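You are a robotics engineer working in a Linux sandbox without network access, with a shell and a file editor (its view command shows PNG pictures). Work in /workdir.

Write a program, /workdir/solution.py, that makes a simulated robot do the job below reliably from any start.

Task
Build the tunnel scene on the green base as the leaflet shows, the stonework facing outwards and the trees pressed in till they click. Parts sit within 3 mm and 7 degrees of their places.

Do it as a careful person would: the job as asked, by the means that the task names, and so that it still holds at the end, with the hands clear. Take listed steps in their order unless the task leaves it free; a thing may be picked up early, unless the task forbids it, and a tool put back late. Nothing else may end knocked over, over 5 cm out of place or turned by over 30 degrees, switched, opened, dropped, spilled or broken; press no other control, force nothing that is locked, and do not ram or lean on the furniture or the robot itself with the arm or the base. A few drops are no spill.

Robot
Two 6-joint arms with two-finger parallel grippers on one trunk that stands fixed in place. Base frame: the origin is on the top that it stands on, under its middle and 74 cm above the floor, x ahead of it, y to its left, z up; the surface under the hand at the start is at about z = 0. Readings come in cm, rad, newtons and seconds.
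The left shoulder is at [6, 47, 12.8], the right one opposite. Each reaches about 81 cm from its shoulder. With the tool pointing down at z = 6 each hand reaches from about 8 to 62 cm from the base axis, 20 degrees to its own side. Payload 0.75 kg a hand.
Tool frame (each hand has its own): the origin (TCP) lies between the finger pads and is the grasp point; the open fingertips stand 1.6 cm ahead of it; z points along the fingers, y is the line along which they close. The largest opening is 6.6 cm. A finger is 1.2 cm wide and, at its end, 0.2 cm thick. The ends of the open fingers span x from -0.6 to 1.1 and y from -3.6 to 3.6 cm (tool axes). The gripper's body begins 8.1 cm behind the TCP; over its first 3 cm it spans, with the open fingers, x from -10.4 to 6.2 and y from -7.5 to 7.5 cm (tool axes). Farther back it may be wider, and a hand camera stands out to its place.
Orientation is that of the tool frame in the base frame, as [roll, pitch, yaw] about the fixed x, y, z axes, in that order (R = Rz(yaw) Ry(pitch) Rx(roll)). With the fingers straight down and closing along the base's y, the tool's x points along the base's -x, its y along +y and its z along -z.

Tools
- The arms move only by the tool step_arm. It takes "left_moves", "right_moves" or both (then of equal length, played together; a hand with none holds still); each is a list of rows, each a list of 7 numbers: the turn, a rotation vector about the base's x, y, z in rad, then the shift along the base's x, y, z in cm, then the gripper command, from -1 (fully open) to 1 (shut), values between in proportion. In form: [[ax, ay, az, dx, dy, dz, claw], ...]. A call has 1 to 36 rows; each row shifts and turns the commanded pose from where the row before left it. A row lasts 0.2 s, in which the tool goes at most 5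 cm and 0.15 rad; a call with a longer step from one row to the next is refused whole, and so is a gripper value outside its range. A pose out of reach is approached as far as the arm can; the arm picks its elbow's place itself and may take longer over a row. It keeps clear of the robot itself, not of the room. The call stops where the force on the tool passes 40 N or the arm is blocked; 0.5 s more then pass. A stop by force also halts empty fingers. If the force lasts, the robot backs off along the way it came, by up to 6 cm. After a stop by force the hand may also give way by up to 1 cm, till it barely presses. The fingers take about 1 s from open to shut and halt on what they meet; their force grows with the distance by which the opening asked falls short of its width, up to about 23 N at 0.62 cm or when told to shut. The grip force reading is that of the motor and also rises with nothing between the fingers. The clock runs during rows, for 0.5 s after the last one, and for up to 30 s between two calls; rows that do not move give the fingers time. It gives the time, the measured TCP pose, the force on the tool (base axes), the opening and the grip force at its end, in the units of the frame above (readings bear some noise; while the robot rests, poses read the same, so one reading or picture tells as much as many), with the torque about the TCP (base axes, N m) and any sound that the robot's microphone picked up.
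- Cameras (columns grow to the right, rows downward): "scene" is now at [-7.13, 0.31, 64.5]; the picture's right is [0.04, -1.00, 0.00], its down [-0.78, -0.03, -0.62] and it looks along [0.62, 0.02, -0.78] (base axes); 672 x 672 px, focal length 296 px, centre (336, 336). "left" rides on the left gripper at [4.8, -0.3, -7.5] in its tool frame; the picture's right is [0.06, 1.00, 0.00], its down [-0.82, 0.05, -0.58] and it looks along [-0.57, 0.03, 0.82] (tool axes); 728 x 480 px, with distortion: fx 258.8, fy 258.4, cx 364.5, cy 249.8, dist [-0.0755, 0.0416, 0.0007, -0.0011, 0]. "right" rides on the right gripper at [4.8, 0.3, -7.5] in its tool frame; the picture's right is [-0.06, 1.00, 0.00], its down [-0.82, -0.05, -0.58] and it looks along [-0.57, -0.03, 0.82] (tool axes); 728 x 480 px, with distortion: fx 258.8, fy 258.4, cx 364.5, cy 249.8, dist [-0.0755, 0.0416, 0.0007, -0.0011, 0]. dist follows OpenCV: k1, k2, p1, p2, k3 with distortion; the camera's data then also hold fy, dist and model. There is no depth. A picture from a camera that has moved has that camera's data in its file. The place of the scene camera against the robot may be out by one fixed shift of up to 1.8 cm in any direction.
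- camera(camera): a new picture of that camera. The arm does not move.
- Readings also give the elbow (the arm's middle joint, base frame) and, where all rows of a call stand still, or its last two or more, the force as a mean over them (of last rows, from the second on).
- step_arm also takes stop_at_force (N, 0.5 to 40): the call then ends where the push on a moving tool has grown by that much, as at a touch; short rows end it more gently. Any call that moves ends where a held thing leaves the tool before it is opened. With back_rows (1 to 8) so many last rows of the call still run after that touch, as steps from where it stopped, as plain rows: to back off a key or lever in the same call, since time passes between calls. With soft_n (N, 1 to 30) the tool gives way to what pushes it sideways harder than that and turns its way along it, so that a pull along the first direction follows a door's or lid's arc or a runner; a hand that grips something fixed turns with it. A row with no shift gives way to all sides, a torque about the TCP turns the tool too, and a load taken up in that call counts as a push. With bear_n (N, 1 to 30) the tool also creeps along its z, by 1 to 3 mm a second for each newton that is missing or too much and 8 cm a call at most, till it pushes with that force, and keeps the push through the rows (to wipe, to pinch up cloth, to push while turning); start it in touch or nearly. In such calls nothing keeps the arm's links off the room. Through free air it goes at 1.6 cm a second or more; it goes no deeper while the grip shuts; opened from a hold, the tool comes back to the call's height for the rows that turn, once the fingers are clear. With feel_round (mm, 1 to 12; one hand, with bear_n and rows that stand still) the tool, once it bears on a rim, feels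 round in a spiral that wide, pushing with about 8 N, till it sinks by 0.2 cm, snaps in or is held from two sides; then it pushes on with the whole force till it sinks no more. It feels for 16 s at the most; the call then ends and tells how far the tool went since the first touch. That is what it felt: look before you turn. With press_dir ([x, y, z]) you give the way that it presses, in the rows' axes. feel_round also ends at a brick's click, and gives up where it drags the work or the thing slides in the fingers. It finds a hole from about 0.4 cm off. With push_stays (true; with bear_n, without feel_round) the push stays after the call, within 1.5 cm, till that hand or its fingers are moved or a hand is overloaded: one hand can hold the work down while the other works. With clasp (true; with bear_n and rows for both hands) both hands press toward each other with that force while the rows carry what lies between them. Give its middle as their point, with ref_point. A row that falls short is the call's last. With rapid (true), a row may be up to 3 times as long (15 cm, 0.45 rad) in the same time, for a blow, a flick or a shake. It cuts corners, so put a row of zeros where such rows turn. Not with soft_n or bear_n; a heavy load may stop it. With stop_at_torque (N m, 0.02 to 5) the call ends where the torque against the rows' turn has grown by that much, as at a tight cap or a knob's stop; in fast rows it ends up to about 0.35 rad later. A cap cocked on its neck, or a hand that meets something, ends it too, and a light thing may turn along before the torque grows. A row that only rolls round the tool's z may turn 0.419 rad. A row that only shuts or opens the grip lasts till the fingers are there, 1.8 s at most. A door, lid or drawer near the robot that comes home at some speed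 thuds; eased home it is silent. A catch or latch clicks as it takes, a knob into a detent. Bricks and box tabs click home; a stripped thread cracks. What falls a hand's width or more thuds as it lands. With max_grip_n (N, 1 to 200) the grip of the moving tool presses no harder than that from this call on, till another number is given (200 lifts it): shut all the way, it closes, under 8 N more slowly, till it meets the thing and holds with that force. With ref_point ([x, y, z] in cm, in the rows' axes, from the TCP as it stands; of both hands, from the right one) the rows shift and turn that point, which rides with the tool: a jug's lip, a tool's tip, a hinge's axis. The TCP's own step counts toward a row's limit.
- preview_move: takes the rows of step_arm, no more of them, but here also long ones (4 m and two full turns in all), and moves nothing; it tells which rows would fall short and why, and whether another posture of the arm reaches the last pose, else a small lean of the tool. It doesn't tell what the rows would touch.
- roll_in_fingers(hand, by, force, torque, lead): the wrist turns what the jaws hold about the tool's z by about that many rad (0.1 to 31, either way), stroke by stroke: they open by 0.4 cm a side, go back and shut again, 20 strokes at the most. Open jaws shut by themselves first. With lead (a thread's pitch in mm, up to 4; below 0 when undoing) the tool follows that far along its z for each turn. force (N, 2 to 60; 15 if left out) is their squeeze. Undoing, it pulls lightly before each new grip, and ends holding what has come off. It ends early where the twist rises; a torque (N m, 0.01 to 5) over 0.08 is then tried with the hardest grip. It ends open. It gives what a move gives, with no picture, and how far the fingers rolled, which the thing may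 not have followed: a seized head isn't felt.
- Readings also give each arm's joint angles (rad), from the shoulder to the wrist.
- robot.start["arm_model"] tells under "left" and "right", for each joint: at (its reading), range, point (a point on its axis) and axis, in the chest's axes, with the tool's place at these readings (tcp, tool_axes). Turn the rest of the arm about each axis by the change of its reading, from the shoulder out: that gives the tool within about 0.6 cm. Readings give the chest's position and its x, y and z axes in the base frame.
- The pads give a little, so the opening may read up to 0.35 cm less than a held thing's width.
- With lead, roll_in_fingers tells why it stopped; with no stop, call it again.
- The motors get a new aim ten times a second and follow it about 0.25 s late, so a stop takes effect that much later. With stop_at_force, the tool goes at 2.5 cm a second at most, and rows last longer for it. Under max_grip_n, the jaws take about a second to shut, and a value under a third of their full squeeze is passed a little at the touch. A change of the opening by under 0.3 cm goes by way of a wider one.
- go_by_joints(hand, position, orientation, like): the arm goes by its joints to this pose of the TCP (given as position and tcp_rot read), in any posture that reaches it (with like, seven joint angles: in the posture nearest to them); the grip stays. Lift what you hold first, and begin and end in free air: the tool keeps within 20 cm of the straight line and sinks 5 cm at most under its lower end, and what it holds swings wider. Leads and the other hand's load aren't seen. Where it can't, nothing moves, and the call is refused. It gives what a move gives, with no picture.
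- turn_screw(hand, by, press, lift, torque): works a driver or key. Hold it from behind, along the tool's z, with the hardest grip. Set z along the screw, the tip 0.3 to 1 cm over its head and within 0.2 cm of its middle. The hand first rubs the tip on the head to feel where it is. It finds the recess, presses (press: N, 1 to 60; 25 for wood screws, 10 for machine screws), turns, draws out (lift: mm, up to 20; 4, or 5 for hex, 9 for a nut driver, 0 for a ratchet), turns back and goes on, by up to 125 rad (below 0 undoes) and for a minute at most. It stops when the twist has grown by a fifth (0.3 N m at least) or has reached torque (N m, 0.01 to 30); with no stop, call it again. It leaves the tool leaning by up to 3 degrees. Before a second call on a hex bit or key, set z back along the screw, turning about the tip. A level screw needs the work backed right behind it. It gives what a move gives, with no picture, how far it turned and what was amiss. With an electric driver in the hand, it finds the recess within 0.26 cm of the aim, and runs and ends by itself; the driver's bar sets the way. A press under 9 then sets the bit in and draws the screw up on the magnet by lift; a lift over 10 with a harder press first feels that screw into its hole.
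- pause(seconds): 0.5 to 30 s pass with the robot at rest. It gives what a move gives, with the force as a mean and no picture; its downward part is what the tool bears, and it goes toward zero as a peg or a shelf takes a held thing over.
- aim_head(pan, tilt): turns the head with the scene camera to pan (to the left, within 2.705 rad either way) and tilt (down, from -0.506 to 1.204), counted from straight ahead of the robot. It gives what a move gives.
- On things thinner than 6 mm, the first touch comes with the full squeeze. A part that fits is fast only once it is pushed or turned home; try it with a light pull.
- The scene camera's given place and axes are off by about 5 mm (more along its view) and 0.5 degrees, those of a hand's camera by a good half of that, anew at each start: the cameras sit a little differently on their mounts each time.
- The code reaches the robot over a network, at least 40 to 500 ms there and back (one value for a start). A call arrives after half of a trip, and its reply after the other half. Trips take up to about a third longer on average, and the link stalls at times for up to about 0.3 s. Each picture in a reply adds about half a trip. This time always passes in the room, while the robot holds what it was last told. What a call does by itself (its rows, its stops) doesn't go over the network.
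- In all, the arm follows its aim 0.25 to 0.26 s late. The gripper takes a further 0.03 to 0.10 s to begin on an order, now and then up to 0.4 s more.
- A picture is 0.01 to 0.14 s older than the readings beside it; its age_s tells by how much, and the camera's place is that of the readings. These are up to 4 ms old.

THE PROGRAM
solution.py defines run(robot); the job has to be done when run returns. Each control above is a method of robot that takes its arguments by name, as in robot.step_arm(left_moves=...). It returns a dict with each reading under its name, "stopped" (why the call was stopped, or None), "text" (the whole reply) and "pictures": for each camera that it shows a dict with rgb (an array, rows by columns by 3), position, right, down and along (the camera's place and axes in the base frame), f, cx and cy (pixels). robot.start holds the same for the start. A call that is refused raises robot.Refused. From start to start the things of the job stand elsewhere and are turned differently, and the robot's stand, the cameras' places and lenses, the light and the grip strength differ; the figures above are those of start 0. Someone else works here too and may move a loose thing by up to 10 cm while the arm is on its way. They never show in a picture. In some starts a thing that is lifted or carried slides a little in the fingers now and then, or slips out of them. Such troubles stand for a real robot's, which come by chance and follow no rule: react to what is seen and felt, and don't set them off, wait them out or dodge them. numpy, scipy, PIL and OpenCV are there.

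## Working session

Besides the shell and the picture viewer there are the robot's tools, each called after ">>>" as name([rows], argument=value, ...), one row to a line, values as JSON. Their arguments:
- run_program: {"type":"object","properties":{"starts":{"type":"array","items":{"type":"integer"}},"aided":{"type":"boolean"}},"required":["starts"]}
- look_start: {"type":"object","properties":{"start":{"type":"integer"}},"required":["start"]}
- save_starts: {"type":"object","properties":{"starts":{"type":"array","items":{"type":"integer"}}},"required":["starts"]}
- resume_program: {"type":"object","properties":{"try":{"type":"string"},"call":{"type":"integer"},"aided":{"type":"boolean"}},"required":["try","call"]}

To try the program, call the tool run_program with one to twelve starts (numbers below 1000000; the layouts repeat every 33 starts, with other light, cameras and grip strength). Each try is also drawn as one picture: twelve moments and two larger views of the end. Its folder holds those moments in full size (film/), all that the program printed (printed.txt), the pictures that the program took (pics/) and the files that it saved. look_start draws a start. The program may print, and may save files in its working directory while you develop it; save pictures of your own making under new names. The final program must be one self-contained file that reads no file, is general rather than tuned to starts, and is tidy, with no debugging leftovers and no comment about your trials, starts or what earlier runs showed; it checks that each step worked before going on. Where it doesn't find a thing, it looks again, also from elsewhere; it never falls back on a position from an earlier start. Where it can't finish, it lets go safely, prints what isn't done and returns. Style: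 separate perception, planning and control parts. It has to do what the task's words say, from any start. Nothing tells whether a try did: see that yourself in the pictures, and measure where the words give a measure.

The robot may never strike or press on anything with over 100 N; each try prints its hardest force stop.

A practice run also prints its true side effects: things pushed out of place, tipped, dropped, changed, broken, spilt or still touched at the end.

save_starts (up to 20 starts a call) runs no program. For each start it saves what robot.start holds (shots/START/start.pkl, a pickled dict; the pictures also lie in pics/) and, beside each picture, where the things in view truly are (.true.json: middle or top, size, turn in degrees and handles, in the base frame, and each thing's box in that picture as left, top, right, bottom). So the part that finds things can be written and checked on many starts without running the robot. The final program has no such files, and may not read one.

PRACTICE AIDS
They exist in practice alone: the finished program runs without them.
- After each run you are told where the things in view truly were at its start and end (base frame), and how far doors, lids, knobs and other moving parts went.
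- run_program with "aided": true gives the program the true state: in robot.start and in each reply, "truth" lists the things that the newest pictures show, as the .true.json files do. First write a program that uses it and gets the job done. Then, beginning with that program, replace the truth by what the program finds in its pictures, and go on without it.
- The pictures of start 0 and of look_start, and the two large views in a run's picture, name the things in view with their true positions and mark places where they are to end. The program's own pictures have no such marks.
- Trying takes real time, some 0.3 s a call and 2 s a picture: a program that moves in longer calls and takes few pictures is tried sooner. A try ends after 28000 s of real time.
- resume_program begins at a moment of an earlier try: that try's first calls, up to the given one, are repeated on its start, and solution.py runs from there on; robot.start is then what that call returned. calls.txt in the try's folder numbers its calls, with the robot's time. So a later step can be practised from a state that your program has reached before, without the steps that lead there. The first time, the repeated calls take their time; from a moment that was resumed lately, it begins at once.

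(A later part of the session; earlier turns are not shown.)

```bash
cd /workdir; mkdir -p dev; cat > dev/exlib.py <<'EOF'
import numpy as np, pickle, time, os
from scipy.spatial.transform import Rotation as Rot
DOWN = np.diag([-1.0, 1.0, -1.0])
def Rz(d): return Rot.from_euler('z', d, degrees=True).as_matrix()
def Ry(d): return Rot.from_euler('y', d, degrees=True).as_matrix()
def Rx(d): return Rot.from_euler('x', d, degrees=True).as_matrix()
class Ex:
    def __init__(s, robot):
        s.r = robot; s.last = robot.start; s.grip = {'left': -1, 'right': -1}; s.log = []
        s.note('start', {}, robot.start)
    def note(s, name, kw, rep):
        d = {k: v for k, v in rep.items() if k != 'pictures'}
        d['pictures'] = {c: {a: b for a, b in p.items() if a != 'rgb'} for c, p in rep.get('pictures', {}).items()}
        s.log.append((name, kw, d))
    def call(s, name, **kw):
        t = time.time()
        rep = getattr(s.r, name)(**kw)
        s.note(name, kw, rep); s.log[-1][2]['wall'] = time.time() - t
        if 'left_position' in rep: s.last = rep
        return rep
    def save(s): pickle.dump(s.log, open('log.pkl', 'wb'))
    def pose(s, h):
        return np.array(s.last[h + '_position']), Rot.from_euler('xyz', s.last[h + '_tcp_rot']).as_matrix()
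    def rel(s, h, dp, w=(0, 0, 0), step=4.0, extra=0, **kw):
        dp = np.array(dp, float); w = np.array(w, float)
        n = int(max(1, np.ceil(np.linalg.norm(dp) / step), np.ceil(np.linalg.norm(w) / 0.14)))
        rows = [list(w / n) + list(dp / n) + [s.grip[h]]] * n + [[0] * 6 + [s.grip[h]]] * extra
        return s.call('step_arm', **{h + '_moves': rows}, **kw)
    def go(s, h, p, R=None, **kw):
        p0, R0 = s.pose(h)
        w = np.zeros(3) if R is None else Rot.from_matrix(R @ R0.T).as_rotvec()
        rep = s.rel(h, np.array(p) - p0, w, **kw)
        p1, R1 = s.pose(h)
        print('go', h, np.round(p, 2), '->', p1, 'rot err', None if R is None else np.round(np.degrees(Rot.from_matrix(R1 @ R.T).as_rotvec()), 2), rep['stopped'], list(rep['pictures']), round(s.log[-1][2]['wall'], 2))
        return rep
    def cam(s, c): return s.call('camera', camera=c)
EOF
cat > dev/e1.py <<'EOF'
def run(robot):
    e = Ex(robot)
    print(os.getcwd(), os.cpu_count())
    t=time.time(); a=np.random.rand(1000,1000); b=a@a; print('matmul',time.time()-t)
    try:
        r = e.go('left', [25, 35, 28], DOWN); print(r['text'])
        r = e.go('right', [25, -35, 28], DOWN)
        r = e.cam('scene'); print(r['text'], r.keys())
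        e.rel('right', [0,0,0]); print(e.pose('right')[0])
        e.rel('right', [0,0,0]); print(e.pose('right')[0])
        e.rel('right', [0,0,0]); print(e.pose('right')[0])
        # leaflet
        R = Ry(-15) @ DOWN
        for p in ([46, -6, 23], [46, -15, 15], [46, 3, 15], [52, 7, 21], [52, -2, 21], [52, -11, 21], [52, -20, 21], [57, -20, 27], [57, -11, 27], [57, -2, 27], [55, 6, 27]):
            e.go('right', p, R); e.cam('right')
        e.cam('scene')
    finally:
        e.save()
EOF
cat dev/exlib.py dev/e1.py > solution.py
```

```text
(no output)
```

>>> run_program(starts=[4], aided=true)

```text
start 4: the program ran to its end; ended at 25 s after 29 calls; force stops 0; side effects: none; picture: runs/003_start4/film.png
truly, at the start (base frame, cm): scenic base middle [34.1, -0.5, 2.2], turned -90.0 degrees; double track middle [18.2, -0.5, 2.3], turned -90.0 degrees; painted portal middle [43.0, 24.0, 5.3], turned -90.0 degrees; painted left-hand wall middle [33.0, 28.0, 3.8], turned -90.0 degrees; painted right-hand wall middle [33.0, 20.0, 3.8], turned -90.0 degrees; grassy slope middle [26.5, -21.0, 4.6], turned -90.0 degrees; double track middle [18.2, -24.5, 2.3], turned -90.0 degrees; painted portal middle [38.0, 24.0, 5.3], turned -90.0 degrees; painted left-hand wall middle [28.0, 28.0, 3.8], turned -90.0 degrees; painted right-hand wall middle [28.0, 20.0, 3.8], turned -90.0 degrees; grassy slope middle [39.7, -36.8, 3.7], turned -34.0 degrees; hollow hill middle [39.4, -20.4, 5.9], turned -84.0 degrees; lineside hut middle [29.9, -37.1, 1.4], turned 88.0 degrees; model tree middle [13.3, 21.5, 3.5], turned -46.0 degrees; model tree middle [49.0, 31.7, 3.5], turned -20.0 degrees; model tree middle [20.5, 38.6, 3.5], turned -119.0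 degrees
truly, at the end (base frame, cm): scenic base middle [34.1, -0.5, 2.2], turned -90.0 degrees; double track middle [18.2, -0.5, 2.3], turned -90.0 degrees; painted portal middle [43.0, 24.0, 5.3], turned -90.0 degrees; painted left-hand wall middle [33.0, 28.0, 3.8], turned -90.0 degrees; painted right-hand wall middle [33.0, 20.0, 3.8], turned -90.0 degrees; grassy slope middle [26.5, -21.0, 4.6], turned -90.0 degrees; double track middle [18.2, -24.5, 2.3], turned -90.0 degrees; painted portal middle [38.0, 24.0, 5.3], turned -90.0 degrees; painted left-hand wall middle [28.0, 28.0, 3.8], turned -90.0 degrees; painted right-hand wall middle [28.0, 20.0, 3.8], turned -90.0 degrees; grassy slope middle [39.7, -36.8, 3.7], turned -34.0 degrees; hollow hill middle [34.8, -28.7, 5.9], turned -81.0 degrees; lineside hut middle [29.9, -37.1, 1.4], turned 88.0 degrees; model tree middle [13.3, 21.5, 3.5], turned -46.0 degrees; model tree middle [49.0, 31.7, 3.5], turned -20.0 degrees; model tree middle [20.5, 38.6, 3.5], turned -119.0 degrees
/workdir/runs/003_start4 2
matmul 0.08610916137695312
go left [25 35 28] -> [25.07 34.81 28.32] rot err [-0.38 -0.23  0.15] None [] 0.88
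t: 1.8
left_position: [25.07, 34.81, 28.32]
left_tcp_rot: [-3.135, 0.004, -3.139]
left_contact_force: [3.3, -3.2, 3.3]
left_moment: [0.01, -0.12, 0.1]
left_opening: 6.6
left_grasp_force: 0.0
left_joint angles: [0.565, -0.426, 0.0, 1.805, 0.005, 1.756, 0.567]
left_elbow: [0.1, 50.7, 42.59]
right_position: [34.43, -6.83, 22.4]
right_tcp_rot: [-3.12, -0.014, -3.133]
right_contact_force: [-4.7, -5.3, -3.9]
right_moment: [0.13, -0.02, 0.05]
right_opening: 6.6
right_grasp_force: 0.1
right_joint angles: [0.955, 0.543, 0.0, 0.792, 0.0, 1.833, 0.944]
right_elbow: [17.91, -30.21, 35.42]
left joints allow a turn about the tool's z of: [3.491, -2.443]
chest position: [-0.0, -0.01, 12.8]
chest axes: [[1.0, 0.0, 0.0], [0.0, 1.0, 0.0], [0.0, 0.0, 1.0]]
head pan, tilt: [0.049, 0.89]
go right [ 25 -35  28] -> [ 25.2  -34.84  28.85] rot err [ 1.01 -0.52 -0.2 ] None [] 1.15
taken dict_keys(['stopped', 'text', 'taken', 'truth', 'pictures'])
[ 25.15 -34.87  28.83]
[ 25.14 -34.88  28.82]
[ 25.14 -34.89  28.81]
go right [46 -6 23] -> [45.52 -6.84 22.3 ] rot err [-0.42  1.08 -0.31] None [] 1.33
go right [ 46 -15  15] -> [ 45.79 -14.83  14.34] rot err [-0.7   0.39  0.19] None [] 1.03
go right [46  3 15] -> [45.79 -2.05 15.3 ] rot err [ 0.2  -0.58  0.55] None [] 1.23
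go right [52  7 21] -> [45.8  -2.08 15.39] rot err [ 0.42 -0.7   0.49] None [] 0.46
go right [52 -2 21] -> [45.81 -2.07 15.39] rot err [ 0.42 -0.7   0.49] None [] 0.47
go right [ 52 -11  21] -> [50.54 -8.56 18.34] rot err [-0.2   0.27 -0.02] None [] 1.01
go right [ 52 -20  21] -> [ 51.95 -20.07  21.46] rot err [ 0.2   0.27 -0.21] None [] 0.81
go right [ 57 -20  27] -> [ 54.91 -19.93  25.82] rot err [ 0.75 -0.18  0.11] None [] 0.76
go right [ 57 -11  27] -> [ 54.9  -19.94  25.77] rot err [ 0.75 -0.13  0.11] None [] 0.51
go right [57 -2 27] -> [ 55.02 -19.94  25.75] rot err [ 0.75 -0.3  -0.  ] None [] 0.55
go right [55  6 27] -> [ 54.92 -19.74  25.73] rot err [ 0.7 -0.3  0.1] None [] 0.58
```

```bash
cd /workdir; ls runs/003_start4 runs/003_start4/pics runs/003_start4/film; cat runs/003_start4/calls.txt | head -8
```

```text
runs/003_start4:
calls.txt
film
film.png
log.pkl
pics
printed.txt
solution.py

runs/003_start4/film:
00_0s.png
01_4s.png
02_4s.png
03_10s.png
04_10s.png
05_16s.png
06_16s.png
07_21s.png
08_21s.png
09_25s.png
10_25s.png
11_25s.png

runs/003_start4/pics:
000_left.json
000_left.png
000_right.json
000_right.png
000_scene.json
000_scene.png
003_scene.json
003_scene.png
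009_right.json
009_right.png
011_right.json
011_right.png
013_right.json
013_right.png
015_right.json
015_right.png
018_right.json
018_right.png
020_right.json
020_right.png
022_right.json
022_right.png
025_right.json
025_right.png
027_right.json
027_right.png
029_right.json
029_right.png
031_right.json
031_right.png
032_scene.json
032_scene.png
1 1.8 s step_arm
2 4.1 s step_arm
3 4.3 s camera
4 5.3 s step_arm
5 6.2 s step_arm
6 7.1 s step_arm
7 9.9 s step_arm
8 10.1 s camera
```

View /workdir/runs/003_start4/film.png

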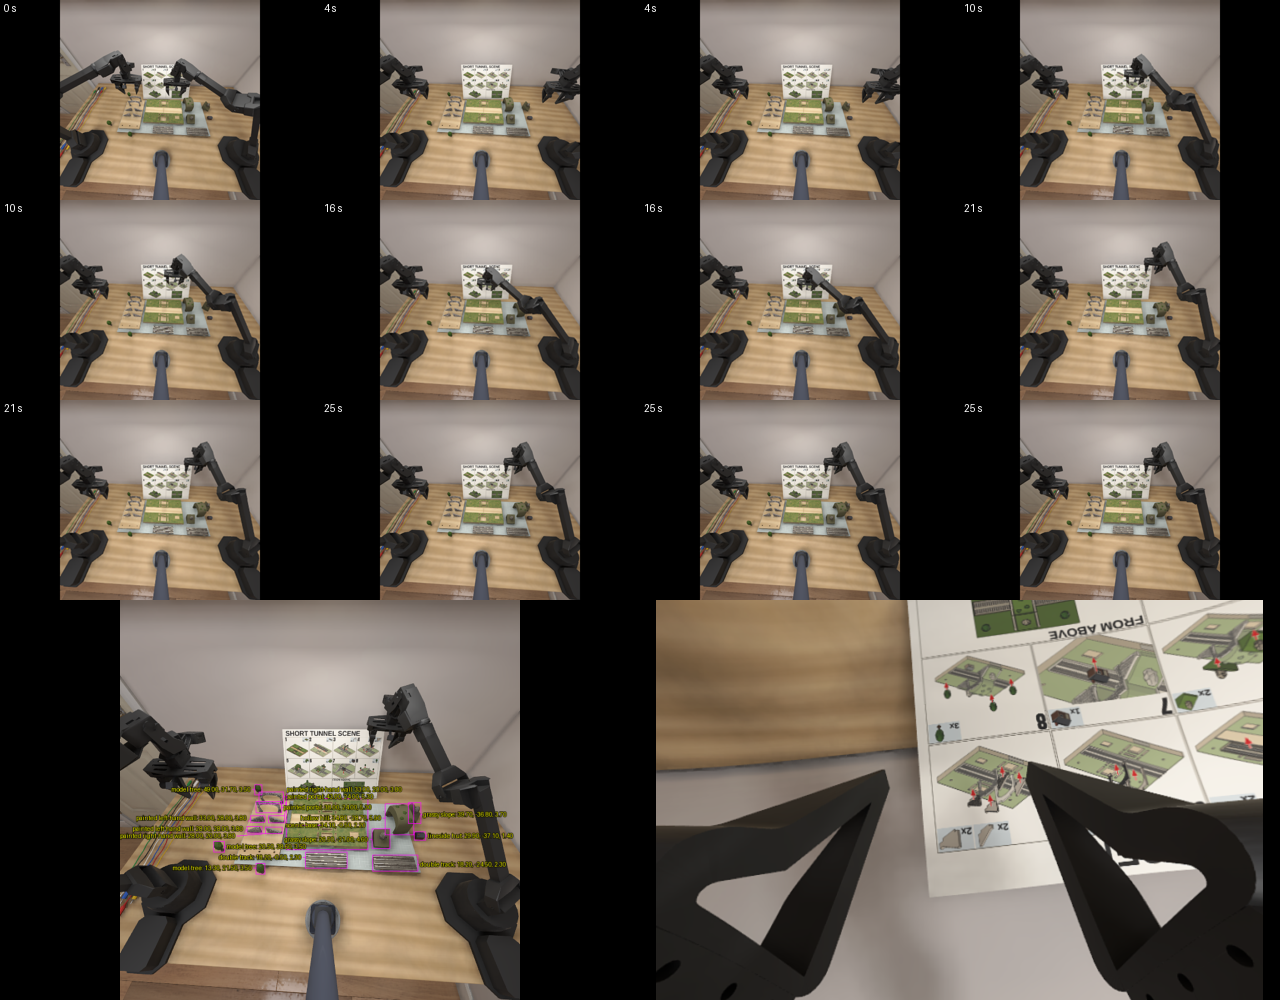

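```bash
cd /workdir; cat > dev/mont.py <<'EOF'
import sys
from PIL import Image, ImageDraw
def mont(files, out, cols=2, scale=1.0, rot=False, crop=None, labels=None):
    ims=[]
    for i,f in enumerate(files):
        im=Image.open(f).convert('RGB') if isinstance(f,str) else Image.fromarray(f).convert('RGB')
        if crop: im=im.crop(crop)
        if rot: im=im.rotate(180)
        if scale!=1: im=im.resize((int(im.width*scale),int(im.height*scale)),Image.LANCZOS)
        lab = labels[i] if labels else (f.split('/')[-1] if isinstance(f,str) else str(i))
        d=ImageDraw.Draw(im); d.rectangle((0,0,6*len(lab)+4,12),fill=(0,0,0)); d.text((2,0),lab,fill=(255,255,0))
        ims.append(im)
    w=max(i.width for i in ims); h=max(i.height for i in ims)
    rows=(len(ims)+cols-1)//cols
    W=Image.new('RGB',(w*cols,h*rows))
    for i,im in enumerate(ims): W.paste(im,((i%cols)*w,(i//cols)*h))
    W.save(out)
EOF
python3 -c "
import sys; sys.path.insert(0,'dev')
from mont import mont
mont([f'runs/003_start4/pics/{i:03d}_right.png' for i in (11,13,20,22)],'v/a.png',rot=True,scale=1.2)"
```

```text
(no output)
```

View /workdir/v/a.png

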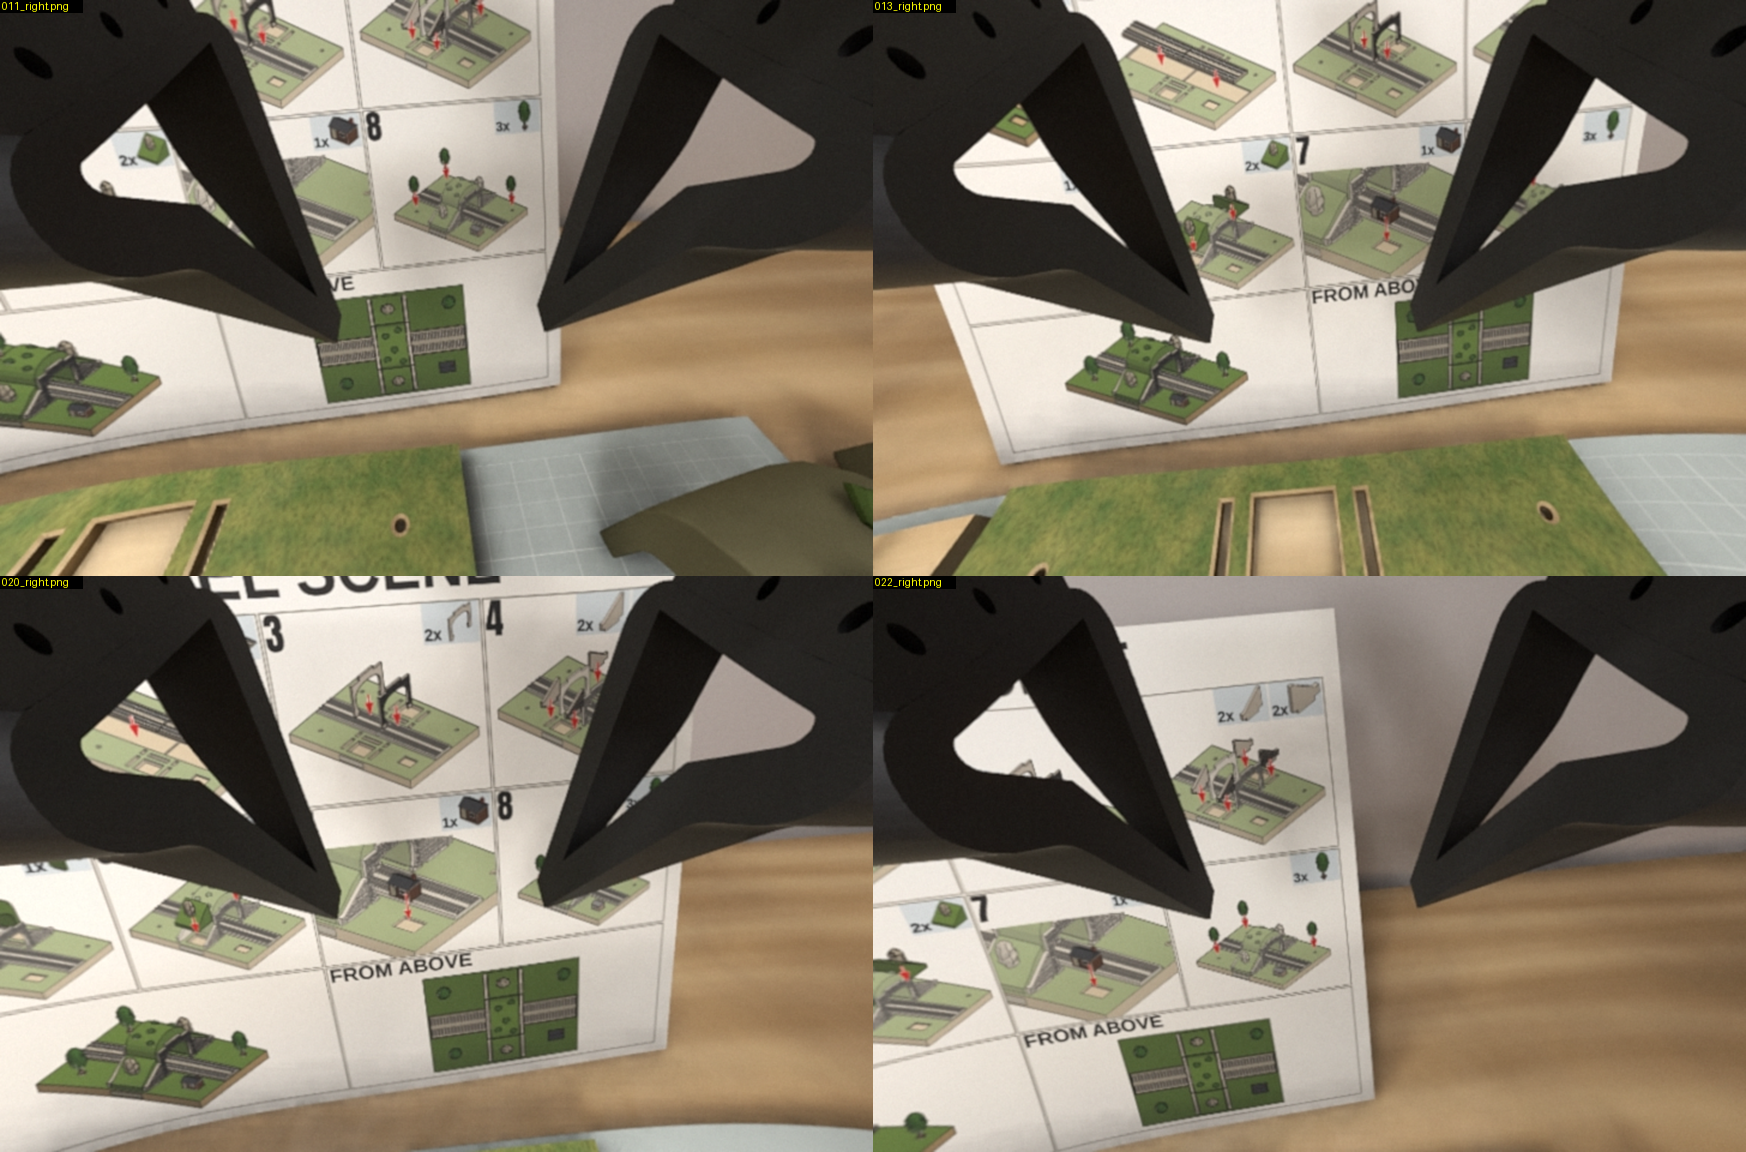

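```bash
cd /workdir; cat > dev/kin.py <<'EOF'
import numpy as np
from scipy.spatial.transform import Rotation as Rot
def rz(a): c,s=np.cos(a),np.sin(a); return np.array([[c,-s,0],[s,c,0],[0,0,1.]])
def ry(a): c,s=np.cos(a),np.sin(a); return np.array([[c,0,s],[0,1.,0],[-s,0,c]])
def rx(a): c,s=np.cos(a),np.sin(a); return np.array([[1.,0,0],[0,c,-s],[0,s,c]])
def poe(m,q):
    R=np.eye(3); t=np.zeros(3)
    pts=[];axs=[]
    for a,p,ax,qi in zip(m['at'],m['point'],m['axis'],q):
        ax=np.array(ax); p=np.array(p)
        pts.append(R@p+t); axs.append(R@ax)
        if not ax.any(): continue
        Ri=Rot.from_rotvec(ax/np.linalg.norm(ax)*(qi-a)).as_matrix()
        t=t+R@(p-Ri@p); R=R@Ri
    return R@m['tcp']+t, R@np.array(m['tool_axes']).T, np.array(pts), np.array(axs)
EOF
python3 -c "
import sys; sys.path.insert(0,'dev')
from kin import *
import pickle
np.set_printoptions(precision=3,suppress=True,linewidth=150)
L=pickle.load(open('runs/003_start4/log.pkl','rb'))
am=L[0][2]['arm_model']
for h in am:
    p,R,pts,axs=poe(am[h],np.zeros(7)); print(h,p,'\n',R,'\n',np.c_[pts,axs])
for n,k,d in L:
    if 'right_position' in d:
        p,R,_,_=poe(am['right'],d['right_joint angles'])
        Rm=Rot.from_euler('xyz',d['right_tcp_rot']).as_matrix()
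        print(p+d['chest position']-d['right_position'], np.degrees(Rot.from_matrix(R@Rm.T).as_rotvec()), d['right_joint angles'], d['right_contact_force'], d['chest position'])
print(L[11][2]['text']); print([ (n,round(d.get('wall',0),2)) for n,k,d in L if n=='camera'])
print(L[8][2]['truth'])
for s in range(0,40,4):
    st=pickle.load(open(f'shots/{s}/start.pkl','rb'))
    for c in ('left','right'):
        p=st['pictures'][c]
        R=Rot.from_euler('xyz',st[c+'_tcp_rot']).as_matrix()
        print(s,c,p['f'],p['fy'],p['cx'],p['cy'],p['dist'],p['rgb'].shape,R.T@(p['position']-st[c+'_position']),R.T@p['along'],R.T@p['right'])
    p=st['pictures']['scene']; print('   ',p['position'],p['f'],p['cx'],st['chest position'],st['head pan, tilt'])
"
```

```text
left [11.95  46.997 79.981] 
 [[ 1.     0.001 -0.001]
 [-0.001  1.     0.   ]
 [ 0.001  0.     1.   ]] 
 [[ 6.    47.    -4.8    0.     0.    -1.   ]
 [ 6.    47.     0.    -0.     1.     0.   ]
 [ 6.    47.     0.     0.     0.     0.   ]
 [11.955 46.997 30.009 -0.     1.     0.   ]
 [11.958 47.002 50.004  0.     0.    -1.   ]
 [11.956 47.001 60.006  0.     1.    -0.   ]
 [11.961 46.998 70.479  0.    -0.    -1.   ]]
right [ 11.946 -46.998  79.985] 
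 [[ 1.    -0.001 -0.001]
 [ 0.001  1.    -0.   ]
 [ 0.001  0.     1.   ]] 
 [[  6.    -47.     -4.8     0.      0.      1.   ]
 [  6.    -47.      0.     -0.      1.      0.   ]
 [  6.    -47.      0.      0.      0.      0.   ]
 [ 11.951 -46.999  30.007  -0.      1.      0.   ]
 [ 11.953 -46.998  50.008  -0.      0.      1.   ]
 [ 11.954 -46.997  60.009  -0.      1.      0.   ]
 [ 11.96  -47.001  70.482  -0.     -0.      1.   ]]
[-0.008  0.027 -0.016] [0.056 0.058 0.114] [0.955, 0.543, 0.0, 0.794, 0.002, 1.829, 0.944] [-0.1, -0.2, 0.2] [-0.0, -0.01, 12.8]
[0.023 0.02  0.053] [0.013 0.034 0.086] [0.955, 0.543, 0.0, 0.792, 0.0, 1.833, 0.944] [-4.7, -5.3, -3.9] [-0.0, -0.01, 12.8]
[-0.013  0.006  0.008] [ 0.003 -0.09   0.099] [0.557, -0.426, 0.0, 1.787, 0.01, 1.763, 0.56] [3.7, 3.5, 4.3] [-0.0, -0.01, 12.8]
[ 0.004 -0.038 -0.032] [-0.005 -0.012 -0.07 ] [0.555, -0.426, 0.0, 1.789, 0.01, 1.765, 0.559] [4.0, 3.9, 4.0] [-0.0, -0.01, 12.8]
[-0.003 -0.039 -0.022] [-0.035  0.037 -0.07 ] [0.555, -0.426, 0.0, 1.789, 0.01, 1.766, 0.559] [3.0, 4.2, 3.7] [-0.0, -0.01, 12.8]
[-0.003 -0.029 -0.012] [-0.035  0.037 -0.07 ] [0.555, -0.426, 0.0, 1.789, 0.01, 1.766, 0.559] [4.0, 2.2, 3.2] [-0.0, -0.01, 12.8]
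[-0.005 -0.007 -0.068] [-0.047  0.048 -0.006] [0.86, 0.838, 0.0, 0.278, -0.197, 1.868, 0.791] [-4.9, -6.1, -2.6] [-0.0, -0.01, 12.8]
[ 0.003 -0.046  0.008] [0.008 0.079 0.049] [0.749, 0.424, 0.0, 1.281, -0.188, 1.262, 0.784] [8.8, 8.8, 1.4] [-0.0, -0.01, 12.8]
[-0.023 -0.022 -0.036] [-0.075  0.048  0.059] [0.916, 0.974, 0.0, 0.265, -0.213, 1.728, 0.853] [-3.9, -5.1, -0.6] [-0.0, -0.01, 12.8]
[ 0.012  0.072 -0.025] [-0.052 -0.002  0.055] [0.916, 0.981, 0.0, 0.248, -0.213, 1.733, 0.853] [-3.4, -4.1, 0.6] [-0.0, -0.01, 12.8]
[-0.023  0.031 -0.032] [-0.136  0.073  0.032] [0.916, 0.981, 0.0, 0.248, -0.213, 1.735, 0.853] [-2.9, -4.3, 0.3] [-0.0, -0.01, 12.8]
[ 0.007  0.008 -0.065] [-0.018  0.072 -0.06 ] [0.773, 0.899, 0.0, 0.304, -0.183, 1.754, 0.723] [8.4, 7.6, -0.1] [-0.0, -0.01, 12.8]
[ 0.034 -0.027  0.026] [-0.033  0.02   0.032] [0.581, 0.485, 0.0, 0.944, -0.138, 1.497, 0.579] [11.5, 8.2, 4.7] [-0.0, -0.01, 12.8]
[ 0.009 -0.005  0.044] [ 0.08  -0.063  0.035] [0.55, 0.794, 0.0, 0.232, -0.131, 1.878, 0.494] [-4.2, -1.8, -0.5] [-0.0, -0.01, 12.8]
[ 0.023  0.01  -0.053] [-0.029  0.08   0.016] [0.55, 0.798, 0.0, 0.229, -0.131, 1.881, 0.494] [-3.1, -2.7, -0.1] [-0.0, -0.01, 12.8]
[ 0.013  0.013 -0.035] [-0.027 -0.017  0.028] [0.55, 0.805, 0.0, 0.216, -0.134, 1.883, 0.494] [-1.4, -1.9, 1.6] [-0.0, -0.01, 12.8]
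[ 0.049 -0.074 -0.01 ] [-0.025 -0.067 -0.07 ] [0.553, 0.805, 0.0, 0.216, -0.136, 1.883, 0.496] [-1.0, -1.6, 0.9] [-0.0, -0.01, 12.8]
t: 13.5
left_position: [24.95, 34.92, 28.2]
left_tcp_rot: [-3.135, 0.0, -3.141]
left_contact_force: [2.8, -3.2, 1.8]
left_moment: [-0.02, -0.06, 0.08]
left_opening: 6.6
left_grasp_force: 0.0
left_joint angles: [0.564, -0.429, 0.0, 1.812, 0.005, 1.756, 0.564]
left_elbow: [-0.01, 50.78, 42.6]
right_position: [45.79, -2.05, 15.3]
right_tcp_rot: [3.138, 0.272, -3.133]
right_contact_force: [-3.9, -5.1, -0.6]
right_moment: [0.07, 0.03, 0.01]
right_opening: 6.6
right_grasp_force: 0.1
right_joint angles: [0.916, 0.974, 0.0, 0.265, -0.213, 1.728, 0.853]
right_elbow: [23.19, -24.7, 24.7]
right hand out of reach, approached as far as the arm can: row 4 (row 4: the arm is stretched; short by 1.3 cm and 0.0 rad)
right joints allow a turn about the tool's z of: [2.094, -3.84]
chest position: [-0.0, -0.01, 12.8]
chest axes: [[1.0, 0.0, 0.0], [0.0, 1.0, 0.0], [0.0, 0.0, 1.0]]
head pan, tilt: [0.049, 0.89]
[('camera', 0.74), ('camera', 0.93), ('camera', 0.84), ('camera', 0.99), ('camera', 0.87), ('camera', 0.98), ('camera', 0.81), ('camera', 0.79), ('camera', 0.89), ('camera', 0.79), ('camera', 0.81), ('camera', 0.81), ('camera', 0.88)]
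[{'name': 'scenic base', 'centre': [34.1, -0.5, 2.2], 'size': [30.2, 22.0, 2.2], 'yaw': -90.0, 'tilt': 0, 'foot_top_z': [1.1, 3.3]}, {'name': 'double track', 'centre': [18.2, -0.5, 2.3], 'size': [14.5, 5.0, 1.0], 'yaw': -90.0, 'tilt': 0, 'foot_top_z': [1.8, 2.8]}, {'name': 'painted portal', 'centre': [43.0, 24.0, 5.3], 'size': [9.3, 0.6, 7.6], 'yaw': -90.0, 'tilt': 0, 'foot_top_z': [1.5, 9.1]}, {'name': 'painted left-hand wall', 'centre': [33.0, 28.0, 3.8], 'size': [5.6, 0.6, 4.6], 'yaw': -90.0, 'tilt': 0, 'foot_top_z': [1.5, 6.1]}, {'name': 'painted right-hand wall', 'centre': [33.0, 20.0, 3.8], 'size': [5.6, 0.6, 4.6], 'yaw': -90.0, 'tilt': 0, 'foot_top_z': [1.5, 6.1]}, {'name': 'grassy slope', 'centre': [26.5, -21.0, 4.6], 'size': [5.8, 5.6, 7.1], 'yaw': -90.0, 'tilt': 0, 'foot_top_z': [1.1, 8.2]}, {'name': 'double track', 'centre': [18.2, -24.5, 2.3], 'size': [14.5, 5.0, 1.0], 'yaw': -90.0, 'tilt': 0, 'foot_top_z': [1.8, 2.8]}, {'name': 'painted portal', 'centre': [38.0, 24.0, 5.3], 'size': [9.3, 0.6, 7.6], 'yaw': -90.0, 'tilt': 0, 'foot_top_z': [1.5, 9.1]}, {'name': 'painted left-hand wall', 'centre': [28.0, 28.0, 3.8], 'size': [5.6, 0.6, 4.6], 'yaw': -90.0, 'tilt': 0, 'foot_top_z': [1.5, 6.1]}, {'name': 'painted right-hand wall', 'centre': [28.0, 20.0, 3.8], 'size': [5.6, 0.6, 4.6], 'yaw': -90.0, 'tilt': 0, 'foot_top_z': [1.5, 6.1]}, {'name': 'grassy slope', 'centre': [39.7, -36.8, 3.7], 'size': [5.8, 5.6, 7.1], 'yaw': -34.0, 'tilt': 3, 'foot_top_z': [-0.1, 7.4]}, {'name': 'hollow hill', 'centre': [39.4, -20.4, 5.9], 'size': [5.8, 9.6, 9.6], 'yaw': -84.0, 'tilt': 0, 'foot_top_z': [1.1, 10.7]}, {'name': 'lineside hut', 'centre': [29.9, -37.1, 1.4], 'size': [3.2, 2.4, 2.7], 'yaw': 88.0, 'tilt': 0, 'foot_top_z': [0.0, 2.7]}, {'name': 'model tree', 'centre': [13.3, 21.5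, 3.5], 'size': [2.6, 2.6, 7.0], 'yaw': -46.0, 'tilt': 0, 'foot_top_z': [0.0, 7.0]}, {'name': 'model tree', 'centre': [49.0, 31.7, 3.5], 'size': [2.6, 2.6, 7.0], 'yaw': -20.0, 'tilt': 0, 'foot_top_z': [0.0, 7.0]}, {'name': 'model tree', 'centre': [20.5, 38.6, 3.5], 'size': [2.6, 2.6, 7.0], 'yaw': -119.0, 'tilt': 0, 'foot_top_z': [0.0, 7.0]}]
0 left 258.8 258.4 364.5 249.8 [-0.075  0.042  0.001 -0.001  0.   ] (480, 728, 3) [ 4.7   -0.33  -7.512] [-0.575  0.034  0.817] [ 0.06   0.998 -0.   ]
0 right 258.8 258.4 364.5 249.8 [-0.075  0.042  0.001 -0.001  0.   ] (480, 728, 3) [ 4.751  0.351 -7.49 ] [-0.575 -0.034  0.818] [-0.059  0.998  0.   ]
    [-7.13  0.31 64.5 ] 296.2 336.0 [0.01, -0.0, 12.82] [0.035, 0.902]
4 left 258.8 258.4 364.5 249.8 [-0.075  0.042  0.001 -0.001  0.   ] (480, 728, 3) [ 4.765 -0.17  -7.508] [-0.575  0.036  0.818] [ 0.061  0.998 -0.001]
4 right 258.8 258.4 364.5 249.8 [-0.075  0.042  0.001 -0.001  0.   ] (480, 728, 3) [ 4.752  0.243 -7.52 ] [-0.574 -0.033  0.818] [-0.058  0.998 -0.   ]
    [-7.05  0.44 64.6 ] 303.5 336.0 [-0.0, -0.01, 12.8] [0.049, 0.89]
8 left 258.8 258.4 364.5 249.8 [-0.075  0.042  0.001 -0.001  0.   ] (480, 728, 3) [ 4.668 -0.269 -7.51 ] [-0.573  0.036  0.819] [ 0.06   0.998 -0.002]
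8 right 258.8 258.4 364.5 249.8 [-0.075  0.042  0.001 -0.001  0.   ] (480, 728, 3) [ 4.798  0.293 -7.529] [-0.574 -0.034  0.819] [-0.061  0.998 -0.002]
    [-7.61 -1.34 64.05] 288.0 336.0 [-0.01, -0.01, 12.78] [-0.157, 0.953]
12 left 258.8 258.4 364.5 249.8 [-0.075  0.042  0.001 -0.001  0.   ] (480, 728, 3) [ 4.765 -0.425 -7.521] [-0.575  0.033  0.818] [0.059 0.998 0.001]
12 right 258.8 258.4 364.5 249.8 [-0.075  0.042  0.001 -0.001  0.   ] (480, 728, 3) [ 4.726  0.325 -7.512] [-0.574 -0.036  0.818] [-0.061  0.998  0.001]
    [-9.09  1.47 62.72] 269.4 336.0 [0.0, 0.0, 12.8] [0.211, 1.126]
16 left 258.8 258.4 364.5 249.8 [-0.075  0.042  0.001 -0.001  0.   ] (480, 728, 3) [ 4.81  -0.343 -7.528] [-0.574  0.034  0.818] [0.06  0.998 0.001]
16 right 258.8 258.4 364.5 249.8 [-0.075  0.042  0.001 -0.001  0.   ] (480, 728, 3) [ 4.707  0.288 -7.51 ] [-0.574 -0.035  0.818] [-0.06   0.998  0.001]
    [-7.67  1.31 63.98] 273.9 336.0 [-0.0, -0.01, 12.82] [0.157, 0.962]
20 left 258.8 258.4 364.5 249.8 [-0.075  0.042  0.001 -0.001  0.   ] (480, 728, 3) [ 4.695 -0.352 -7.54 ] [-0.575  0.033  0.818] [0.06  0.998 0.001]
20 right 258.8 258.4 364.5 249.8 [-0.075  0.042  0.001 -0.001  0.   ] (480, 728, 3) [ 4.77   0.332 -7.491] [-0.575 -0.034  0.818] [-0.059  0.998  0.   ]
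    [-7.25  1.28 64.45] 259.9 336.0 [-0.01, 0.0, 12.82] [0.145, 0.908]
24 left 258.8 258.4 364.5 249.8 [-0.075  0.042  0.001 -0.001  0.   ] (480, 728, 3) [ 4.704 -0.342 -7.52 ] [-0.573  0.033  0.819] [0.059 0.998 0.   ]
24 right 258.8 258.4 364.5 249.8 [-0.075  0.042  0.001 -0.001  0.   ] (480, 728, 3) [ 4.754  0.343 -7.506] [-0.573 -0.034  0.819] [-0.061  0.998 -0.001]
    [-7.98  0.74 63.59] 320.6 336.0 [-0.01, 0.01, 12.8] [0.093, 1.009]
28 left 258.8 258.4 364.5 249.8 [-0.075  0.042  0.001 -0.001  0.   ] (480, 728, 3) [ 4.69  -0.321 -7.541] [-0.575  0.033  0.818] [0.06  0.998 0.002]
28 right 258.8 258.4 364.5 249.8 [-0.075  0.042  0.001 -0.001  0.   ] (480, 728, 3) [ 4.791  0.307 -7.53 ] [-0.573 -0.035  0.819] [-0.061  0.998  0.001]
    [-8.54  0.92 63.08] 264.0 336.0 [-0.0, 0.0, 12.8] [0.124, 1.075]
32 left 258.8 258.4 364.5 249.8 [-0.075  0.042  0.001 -0.001  0.   ] (480, 728, 3) [ 4.825 -0.23  -7.518] [-0.575  0.035  0.817] [0.061 0.998 0.001]
32 right 258.8 258.4 364.5 249.8 [-0.075  0.042  0.001 -0.001  0.   ] (480, 728, 3) [ 4.722  0.258 -7.51 ] [-0.575 -0.033  0.818] [-0.058  0.998  0.   ]
    [-8.44 -0.38 63.14] 304.8 336.0 [0.0, -0.0, 12.8] [-0.051, 1.066]
36 left 258.8 258.4 364.5 249.8 [-0.075  0.042  0.001 -0.001  0.   ] (480, 728, 3) [ 4.684 -0.183 -7.524] [-0.572  0.035  0.819] [ 0.06   0.998 -0.   ]
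36 right 258.8 258.4 364.5 249.8 [-0.075  0.042  0.001 -0.001  0.   ] (480, 728, 3) [ 4.781  0.247 -7.549] [-0.571 -0.034  0.82 ] [-0.059  0.998 -0.   ]
    [-8.82  1.39 62.91] 250.9 336.0 [-0.02, -0.01, 12.8] [0.192, 1.098]
```

```bash
cd /workdir; cat >> dev/exlib.py <<'EOF'

def rz(a): c,s=np.cos(a),np.sin(a); return np.array([[c,-s,0],[s,c,0],[0,0,1.]])
def ry(a): c,s=np.cos(a),np.sin(a); return np.array([[c,0,s],[0,1.,0],[-s,0,c]])
SH = {'left': np.array([6, 47, 12.8]), 'right': np.array([6, -47, 12.8])}
UP = np.hypot(5.955, 30.005); UPA = np.arctan2(5.955, 30.005); FORE = 30.0; HAND = 19.976
LO = np.array([-3.05, -1.81, 0.26, -3.05, -1.83, -3.05]); HI = np.array([3.05, 1.22, 3.1, 3.05, 2.19, 3.05])
def q6(h, q):
    q = np.array(q)[[0, 1, 3, 4, 5, 6]]
    return q * ([-1, 1, 1, -1, 1, -1] if h == 'left' else 1)
def fk(h, q):
    A = rz(q[0]) @ ry(q[1]); el = SH[h] + A @ [5.955, 0, 30.005]
    B = A @ ry(q[2]); w = el + B[:, 2] * FORE
    R = B @ rz(q[3]) @ ry(q[4]) @ rz(q[5])
    return w + R[:, 2] * HAND, R
def ik(h, p, R):
    w = np.array(p) - R[:, 2] * HAND - SH[h]
    q0 = np.arctan2(w[1], w[0]); r = np.hypot(w[0], w[1]); d = np.linalg.norm(w)
    c = (d * d - UP * UP - FORE * FORE) / (2 * UP * FORE)
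    if abs(c) > 1: return None
    b = np.arccos(c); q2 = b + UPA
    q1 = np.arctan2(r, w[2]) - np.arctan2(FORE * np.sin(b), UP + FORE * np.cos(b)) - UPA
    M = (rz(q0) @ ry(q1 + q2)).T @ R
    q = np.array([q0, q1, q2, np.arctan2(M[1, 2], M[0, 2]), np.arccos(np.clip(M[2, 2], -1, 1)), np.arctan2(M[2, 1], -M[2, 0])])
    return q if (q > LO).all() and (q < HI).all() else None
def goj(e, h, p, R, zsafe=20):
    """up, joint-space across, down"""
    p = np.array(p, float)
    q1 = ik(h, p, R); qb = ik(h, [p[0], p[1], max(p[2], zsafe)], R)
    if q1 is None or qb is None or q1[4] < 0.25 or qb[4] < 0.25 or abs(q1[3]) > 1.5: print('unreachable', h, p); return False
    p0, R0 = e.pose(h)
    if p0[2] < zsafe: e.rel(h, [0, 0, zsafe - p0[2]])
    qa = q6(h, e.last[h + '_joint angles'])
    n = 1
    while True:
        P = [fk(h, qa + (qb - qa) * t) for t in np.linspace(0, 1, n + 1)]
        rows = [list(Rot.from_matrix(b[1] @ a[1].T).as_rotvec()) + list(b[0] - a[0]) + [e.grip[h]] for a, b in zip(P, P[1:])]
        A = np.array(rows)
        if np.linalg.norm(A[:, :3], axis=1).max() < 0.145 and np.linalg.norm(A[:, 3:6], axis=1).max() < 4.8: break
        n += 1
    for i in range(0, n, 36): e.call('step_arm', **{h + '_moves': rows[i:i + 36]})
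    e.go(h, p, R, extra=2)
    return True
def view(e, h, tgt, az, tilt, d, tag=''):
    R = Rz(az) @ Ry(-tilt) @ DOWN
    if goj(e, h, np.array(tgt) - R[:, 2] * d, R, 16):
        e.cam(h); e.log[-1][2]['tag'] = (tag, az, tilt)
EOF
cat > dev/e2.py <<'EOF'
def run(robot):
    e = Ex(robot)
    try:
        e.go('left', [25, 40, 28], DOWN); e.go('right', [25, -40, 28], DOWN)
        def T(name, k=0):
            return np.array([t for t in e.cam('scene')['truth'] if name in t['name']][k]['centre'])
        b = T('base')
        for dx, dy, az, ti, d in ((0, 0, 0, -10, 12), (-5, 0, 0, -20, 4), (0, 0, -90, 0, 5), (4, 0, 0, 0, 4), (-5, 0, -90, -10, 4), (5, 0, -90, 10, 4), (-7, 11, 0, -20, 3), (7, 11, 0, -10, 3), (-11, 0, 0, 35, 5), (0, 15, -90, 35, 9), (-5, 0, -180, 0, 4)):
            view(e, 'left', b + [dx, dy, 1.1], az, ti, d, 'base')
        c = T('track')
        for az, ti, d, dy in ((0, -15, 4, 0), (0, 40, 5, 0), (-90, 35, 5, 7), (-180, 30, 6, 0)): view(e, 'left', c + [0, dy, 0], az, ti, d, 'track')
        c = T('portal', 0)
        for az, ti, d in ((0, -15, 7), (-180, 25, 8), (-90, 20, 8)): view(e, 'left', c, az, ti, d, 'portal')
        c = T('portal', 1)
        for az, ti, d in ((0, 35, 7),): view(e, 'left', c, az, ti, d, 'portal')
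        c = T('left-hand', 1)
        for az, ti, d in ((0, -15, 5), (0, 40, 4.5), (-180, 20, 6), (-90, 30, 6), (90, 20, 6)): view(e, 'left', c, az, ti, d, 'wall')
        c = T('tree', 0)
        for az, ti, d in ((0, -15, 6), (-90, 45, 5), (0, 45, 5)): view(e, 'left', c, az, ti, d, 'tree')
        goj(e, 'left', [25, 40, 28], DOWN)
        for az, ti, d in ((0, -20, 4), (0, 40, 4.5), (90, 40, 4.5), (180, 15, 8), (-90, 20, 5)): view(e, 'right', T('hut'), az, ti, d, 'hut')
        for az, ti, d in ((0, -20, 6.5), (0, 40, 6.5), (90, 40, 6.5), (180, 15, 9), (-90, 25, 7), (45, 40, 7)): view(e, 'right', T('slope'), az, ti, d, 'slope')
        for az, ti, d in ((0, -15, 8), (0, 35, 9), (90, 40, 8), (180, 20, 9), (-90, 20, 8), (45, 40, 9), (135, 40, 9)): view(e, 'right', T('hill'), az, ti, d, 'hill')
        for dx, dy, az, ti, d in ((-7, -10, 0, -20, 3), (-7, -10, 0, 20, 3), (7, -11, 0, 0, 3), (0, -8, 0, -10, 12), (-5, 0, 90, 0, 4), (0, 0, 90, 20, 4)):
            view(e, 'right', b + [dx, dy, 1.1], az, ti, d, 'base')
        e.cam('scene')
    finally:
        e.save()
EOF
cat dev/exlib.py dev/e2.py > solution.py
```

```text
(no output)
```

>>> run_program(starts=[4], aided=true)

```text
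start 4: the program ran to its end; ended at 324 s after 216 calls; force stops 0; side effects: none; picture: runs/004_start4/film.png
truly, at the start (base frame, cm): scenic base middle [34.1, -0.5, 2.2], turned -90.0 degrees; double track middle [18.2, -0.5, 2.3], turned -90.0 degrees; painted portal middle [43.0, 24.0, 5.3], turned -90.0 degrees; painted left-hand wall middle [33.0, 28.0, 3.8], turned -90.0 degrees; painted right-hand wall middle [33.0, 20.0, 3.8], turned -90.0 degrees; grassy slope middle [26.5, -21.0, 4.6], turned -90.0 degrees; double track middle [18.2, -24.5, 2.3], turned -90.0 degrees; painted portal middle [38.0, 24.0, 5.3], turned -90.0 degrees; painted left-hand wall middle [28.0, 28.0, 3.8], turned -90.0 degrees; painted right-hand wall middle [28.0, 20.0, 3.8], turned -90.0 degrees; grassy slope middle [39.7, -36.8, 3.7], turned -34.0 degrees; hollow hill middle [39.4, -20.4, 5.9], turned -84.0 degrees; lineside hut middle [29.9, -37.1, 1.4], turned 88.0 degrees; model tree middle [13.3, 21.5, 3.5], turned -46.0 degrees; model tree middle [49.0, 31.7, 3.5], turned -20.0 degrees; model tree middle [20.5, 38.6, 3.5], turned -119.0 degrees
truly, at the end (base frame, cm): scenic base middle [34.1, -0.5, 2.2], turned -90.0 degrees; double track middle [18.2, -0.5, 2.3], turned -90.0 degrees; painted portal middle [43.0, 24.0, 5.3], turned -90.0 degrees; painted left-hand wall middle [33.0, 28.0, 3.8], turned -90.0 degrees; painted right-hand wall middle [33.0, 20.0, 3.8], turned -90.0 degrees; grassy slope middle [26.5, -21.0, 4.6], turned -90.0 degrees; double track middle [18.2, -24.5, 2.3], turned -90.0 degrees; painted portal middle [38.0, 24.0, 5.3], turned -90.0 degrees; painted left-hand wall middle [28.0, 28.0, 3.8], turned -90.0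 degrees; painted right-hand wall middle [28.0, 20.0, 3.8], turned -90.0 degrees; grassy slope middle [39.7, -36.8, 3.7], turned -34.0 degrees; hollow hill middle [39.4, -20.4, 5.9], turned -84.0 degrees; lineside hut middle [29.9, -37.1, 1.4], turned 88.0 degrees; model tree middle [13.3, 21.5, 3.5], turned -46.0 degrees; model tree middle [49.0, 31.7, 3.5], turned -20.0 degrees; model tree middle [20.5, 38.6, 3.5], turned -119.0 degrees
> [ 9.66 21.12  7.46] rot err [-0.67 -0.1  -0.01] None [] 1.17
go left [25. 40. 28.] -> [25.17 39.89 28.5 ] rot err [-0.84 -0.28 -0.32] None [] 0.62
go right [ 31.27 -37.1    5.16] -> [ 31.26 -37.09   5.19] rot err [-0.19  0.17 -0.14] None [] 0.82
go right [ 27.01 -37.1    4.85] -> [ 27.04 -36.98   5.11] rot err [ 0.68 -0.8   0.09] None [] 0.88
go right [ 29.9  -39.99   4.85] -> [ 30.27 -40.     5.34] rot err [ 0.29 -0.9   0.26] None [] 0.83
go right [ 31.97 -37.1    9.13] -> [ 32.42 -37.04   9.53] rot err [ 0.2  -0.68  0.46] None [] 0.69
go right [ 29.9  -35.39   6.1 ] -> [ 29.8  -35.36   6.54] rot err [ 0.29 -0.73 -0.12] None [] 0.91
go right [ 28.72 -21.    10.71] -> [ 28.96 -20.68  11.18] rot err [ 0.57 -0.   -0.06] None [] 0.93
go right [ 22.32 -21.     9.58] -> [ 22.35 -21.08   9.98] rot err [ 0.76 -0.91  0.05] None [] 0.71
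go right [ 26.5  -25.18   9.58] -> [ 26.47 -25.11  10.09] rot err [ 0.68 -0.68  0.1 ] None [] 0.76
go right [ 28.83 -21.    13.29] -> [ 29.06 -20.84  13.83] rot err [ 0.32 -0.79  0.84] None [] 0.64
go right [ 26.5  -18.04  10.94] -> [ 26.54 -17.75  11.36] rot err [ 0.88 -0.45 -0.01] None [] 0.72
go right [ 23.32 -24.18   9.96] -> [ 23.57 -24.49  10.29] rot err [ 0.31 -0.41  0.07] None [] 0.84
go right [ 41.47 -20.4   13.63] -> [ 41.62 -20.09  14.04] rot err [ 0.36 -0.39 -0.3 ] None [] 0.75
go right [ 34.24 -20.4   13.27] -> [ 34.22 -20.59  13.97] rot err [ 0.81 -0.99 -0.25] None [] 0.66
go right [ 39.4  -25.54  12.03] -> [ 39.73 -25.29  12.59] rot err [ 0.23 -0.68  0.44] None [] 0.92
go right [ 42.48 -20.4   14.36] -> [ 42.69 -20.3   13.61] rot err [-0.46  0.57  0.46] None [] 0.69
go right [ 39.4  -17.66  13.42] -> [ 39.35 -17.75  13.43] rot err [ 0.18 -0.02  0.13] None [] 0.64
go right [ 35.31 -24.49  12.79] -> [ 35.33 -24.81  13.34] rot err [ 0.61 -0.84 -0.35] None [] 0.82
go right [ 43.49 -24.49  12.79] -> [ 43.68 -24.32  13.25] rot err [ 0.64 -0.32  0.42] None [] 0.71
go right [ 28.13 -10.5    6.12] -> [ 28.33 -10.69   7.44] rot err [ 0.84 -1.38 -0.5 ] None [] 0.87
go right [ 26.07 -10.5    6.12] -> [ 26.08 -10.63   7.14] rot err [ 1.21 -1.09  0.08] None [] 1.08
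go right [ 41.1 -11.5   6.3] -> [ 41.31 -11.32   6.88] rot err [ 0.89 -0.17 -0.2 ] None [] 0.84
go right [36.18 -8.5  15.12] -> [36.21 -8.28 15.74] rot err [ 0.43 -0.49 -0.39] None [] 0.81
go right [29.1 -0.5  7.3] -> [29.39 -0.39  7.68] rot err [ 0.69 -0.32  0.27] None [] 0.92
go right [34.1  -1.87  7.06] -> [33.84 -1.93  8.43] rot err [ 1.6  -0.66  0.48] None [] 0.9
```

```bash
cd /workdir; cat > dev/load.py <<'EOF'
import pickle, glob, json, numpy as np
from PIL import Image
def load(run):
    L=pickle.load(open(f'{run}/log.pkl','rb'))
    files=sorted(glob.glob(f'{run}/pics/*.png'),key=lambda f:int(f.split('/')[-1].split('_')[0]))[3:]
    out=[];last=None;i=0
    for n,k,d in L:
        if 'left_position' in d: last=d
        if n=='camera':
            c=k['camera']; f=files[i]; i+=1; assert c in f
            out.append(dict(file=f,cam=c,pic=d['pictures'][c],state=last,tag=d.get('tag'),truth=d.get('truth')))
    return L,out
def rgb(s): return np.array(Image.open(s['file']).convert('RGB'))
EOF
python3 -c "
import sys; sys.path.insert(0,'dev')
from mont import mont; from load import *
L,S=load('runs/004_start4')
S=[s for s in S if s['tag']]
print([(i,s['tag']) for i,s in enumerate(S)])
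mont([S[i]['file'] for i in (0,1,2,3,4,5)],'v/a.png',rot=True,scale=1.2)
"
```

```text
[(0, ('base', -90, 0)), (1, ('base', -90, 10)), (2, ('base', 0, -20)), (3, ('base', 0, -10)), (4, ('base', 0, 35)), (5, ('base', -90, 35)), (6, ('base', -180, 0)), (7, ('track', 0, -15)), (8, ('track', 0, 40)), (9, ('track', -90, 35)), (10, ('track', -180, 30)), (11, ('portal', 0, -15)), (12, ('portal', -180, 25)), (13, ('portal', -90, 20)), (14, ('portal', 0, 35)), (15, ('wall', 0, -15)), (16, ('wall', 0, 40)), (17, ('wall', -180, 20)), (18, ('wall', -90, 30)), (19, ('wall', 90, 20)), (20, ('tree', 0, -15)), (21, ('tree', -90, 45)), (22, ('tree', 0, 45)), (23, ('hut', 0, -20)), (24, ('hut', 0, 40)), (25, ('hut', 90, 40)), (26, ('hut', 180, 15)), (27, ('hut', -90, 20)), (28, ('slope', 0, -20)), (29, ('slope', 0, 40)), (30, ('slope', 90, 40)), (31, ('slope', 180, 15)), (32, ('slope', -90, 25)), (33, ('slope', 45, 40)), (34, ('hill', 0, -15)), (35, ('hill', 0, 35)), (36, ('hill', 90, 40)), (37, ('hill', 180, 20)), (38, ('hill', -90, 20)), (39, ('hill', 45, 40)), (40, ('hill', 135, 40)), (41, ('base', 0, -20)), (42, ('base', 0, 20)), (43, ('base', 0, 0)), (44, ('base', 0, -10)), (45, ('base', 90, 0)), (46, ('base', 90, 20))]
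```

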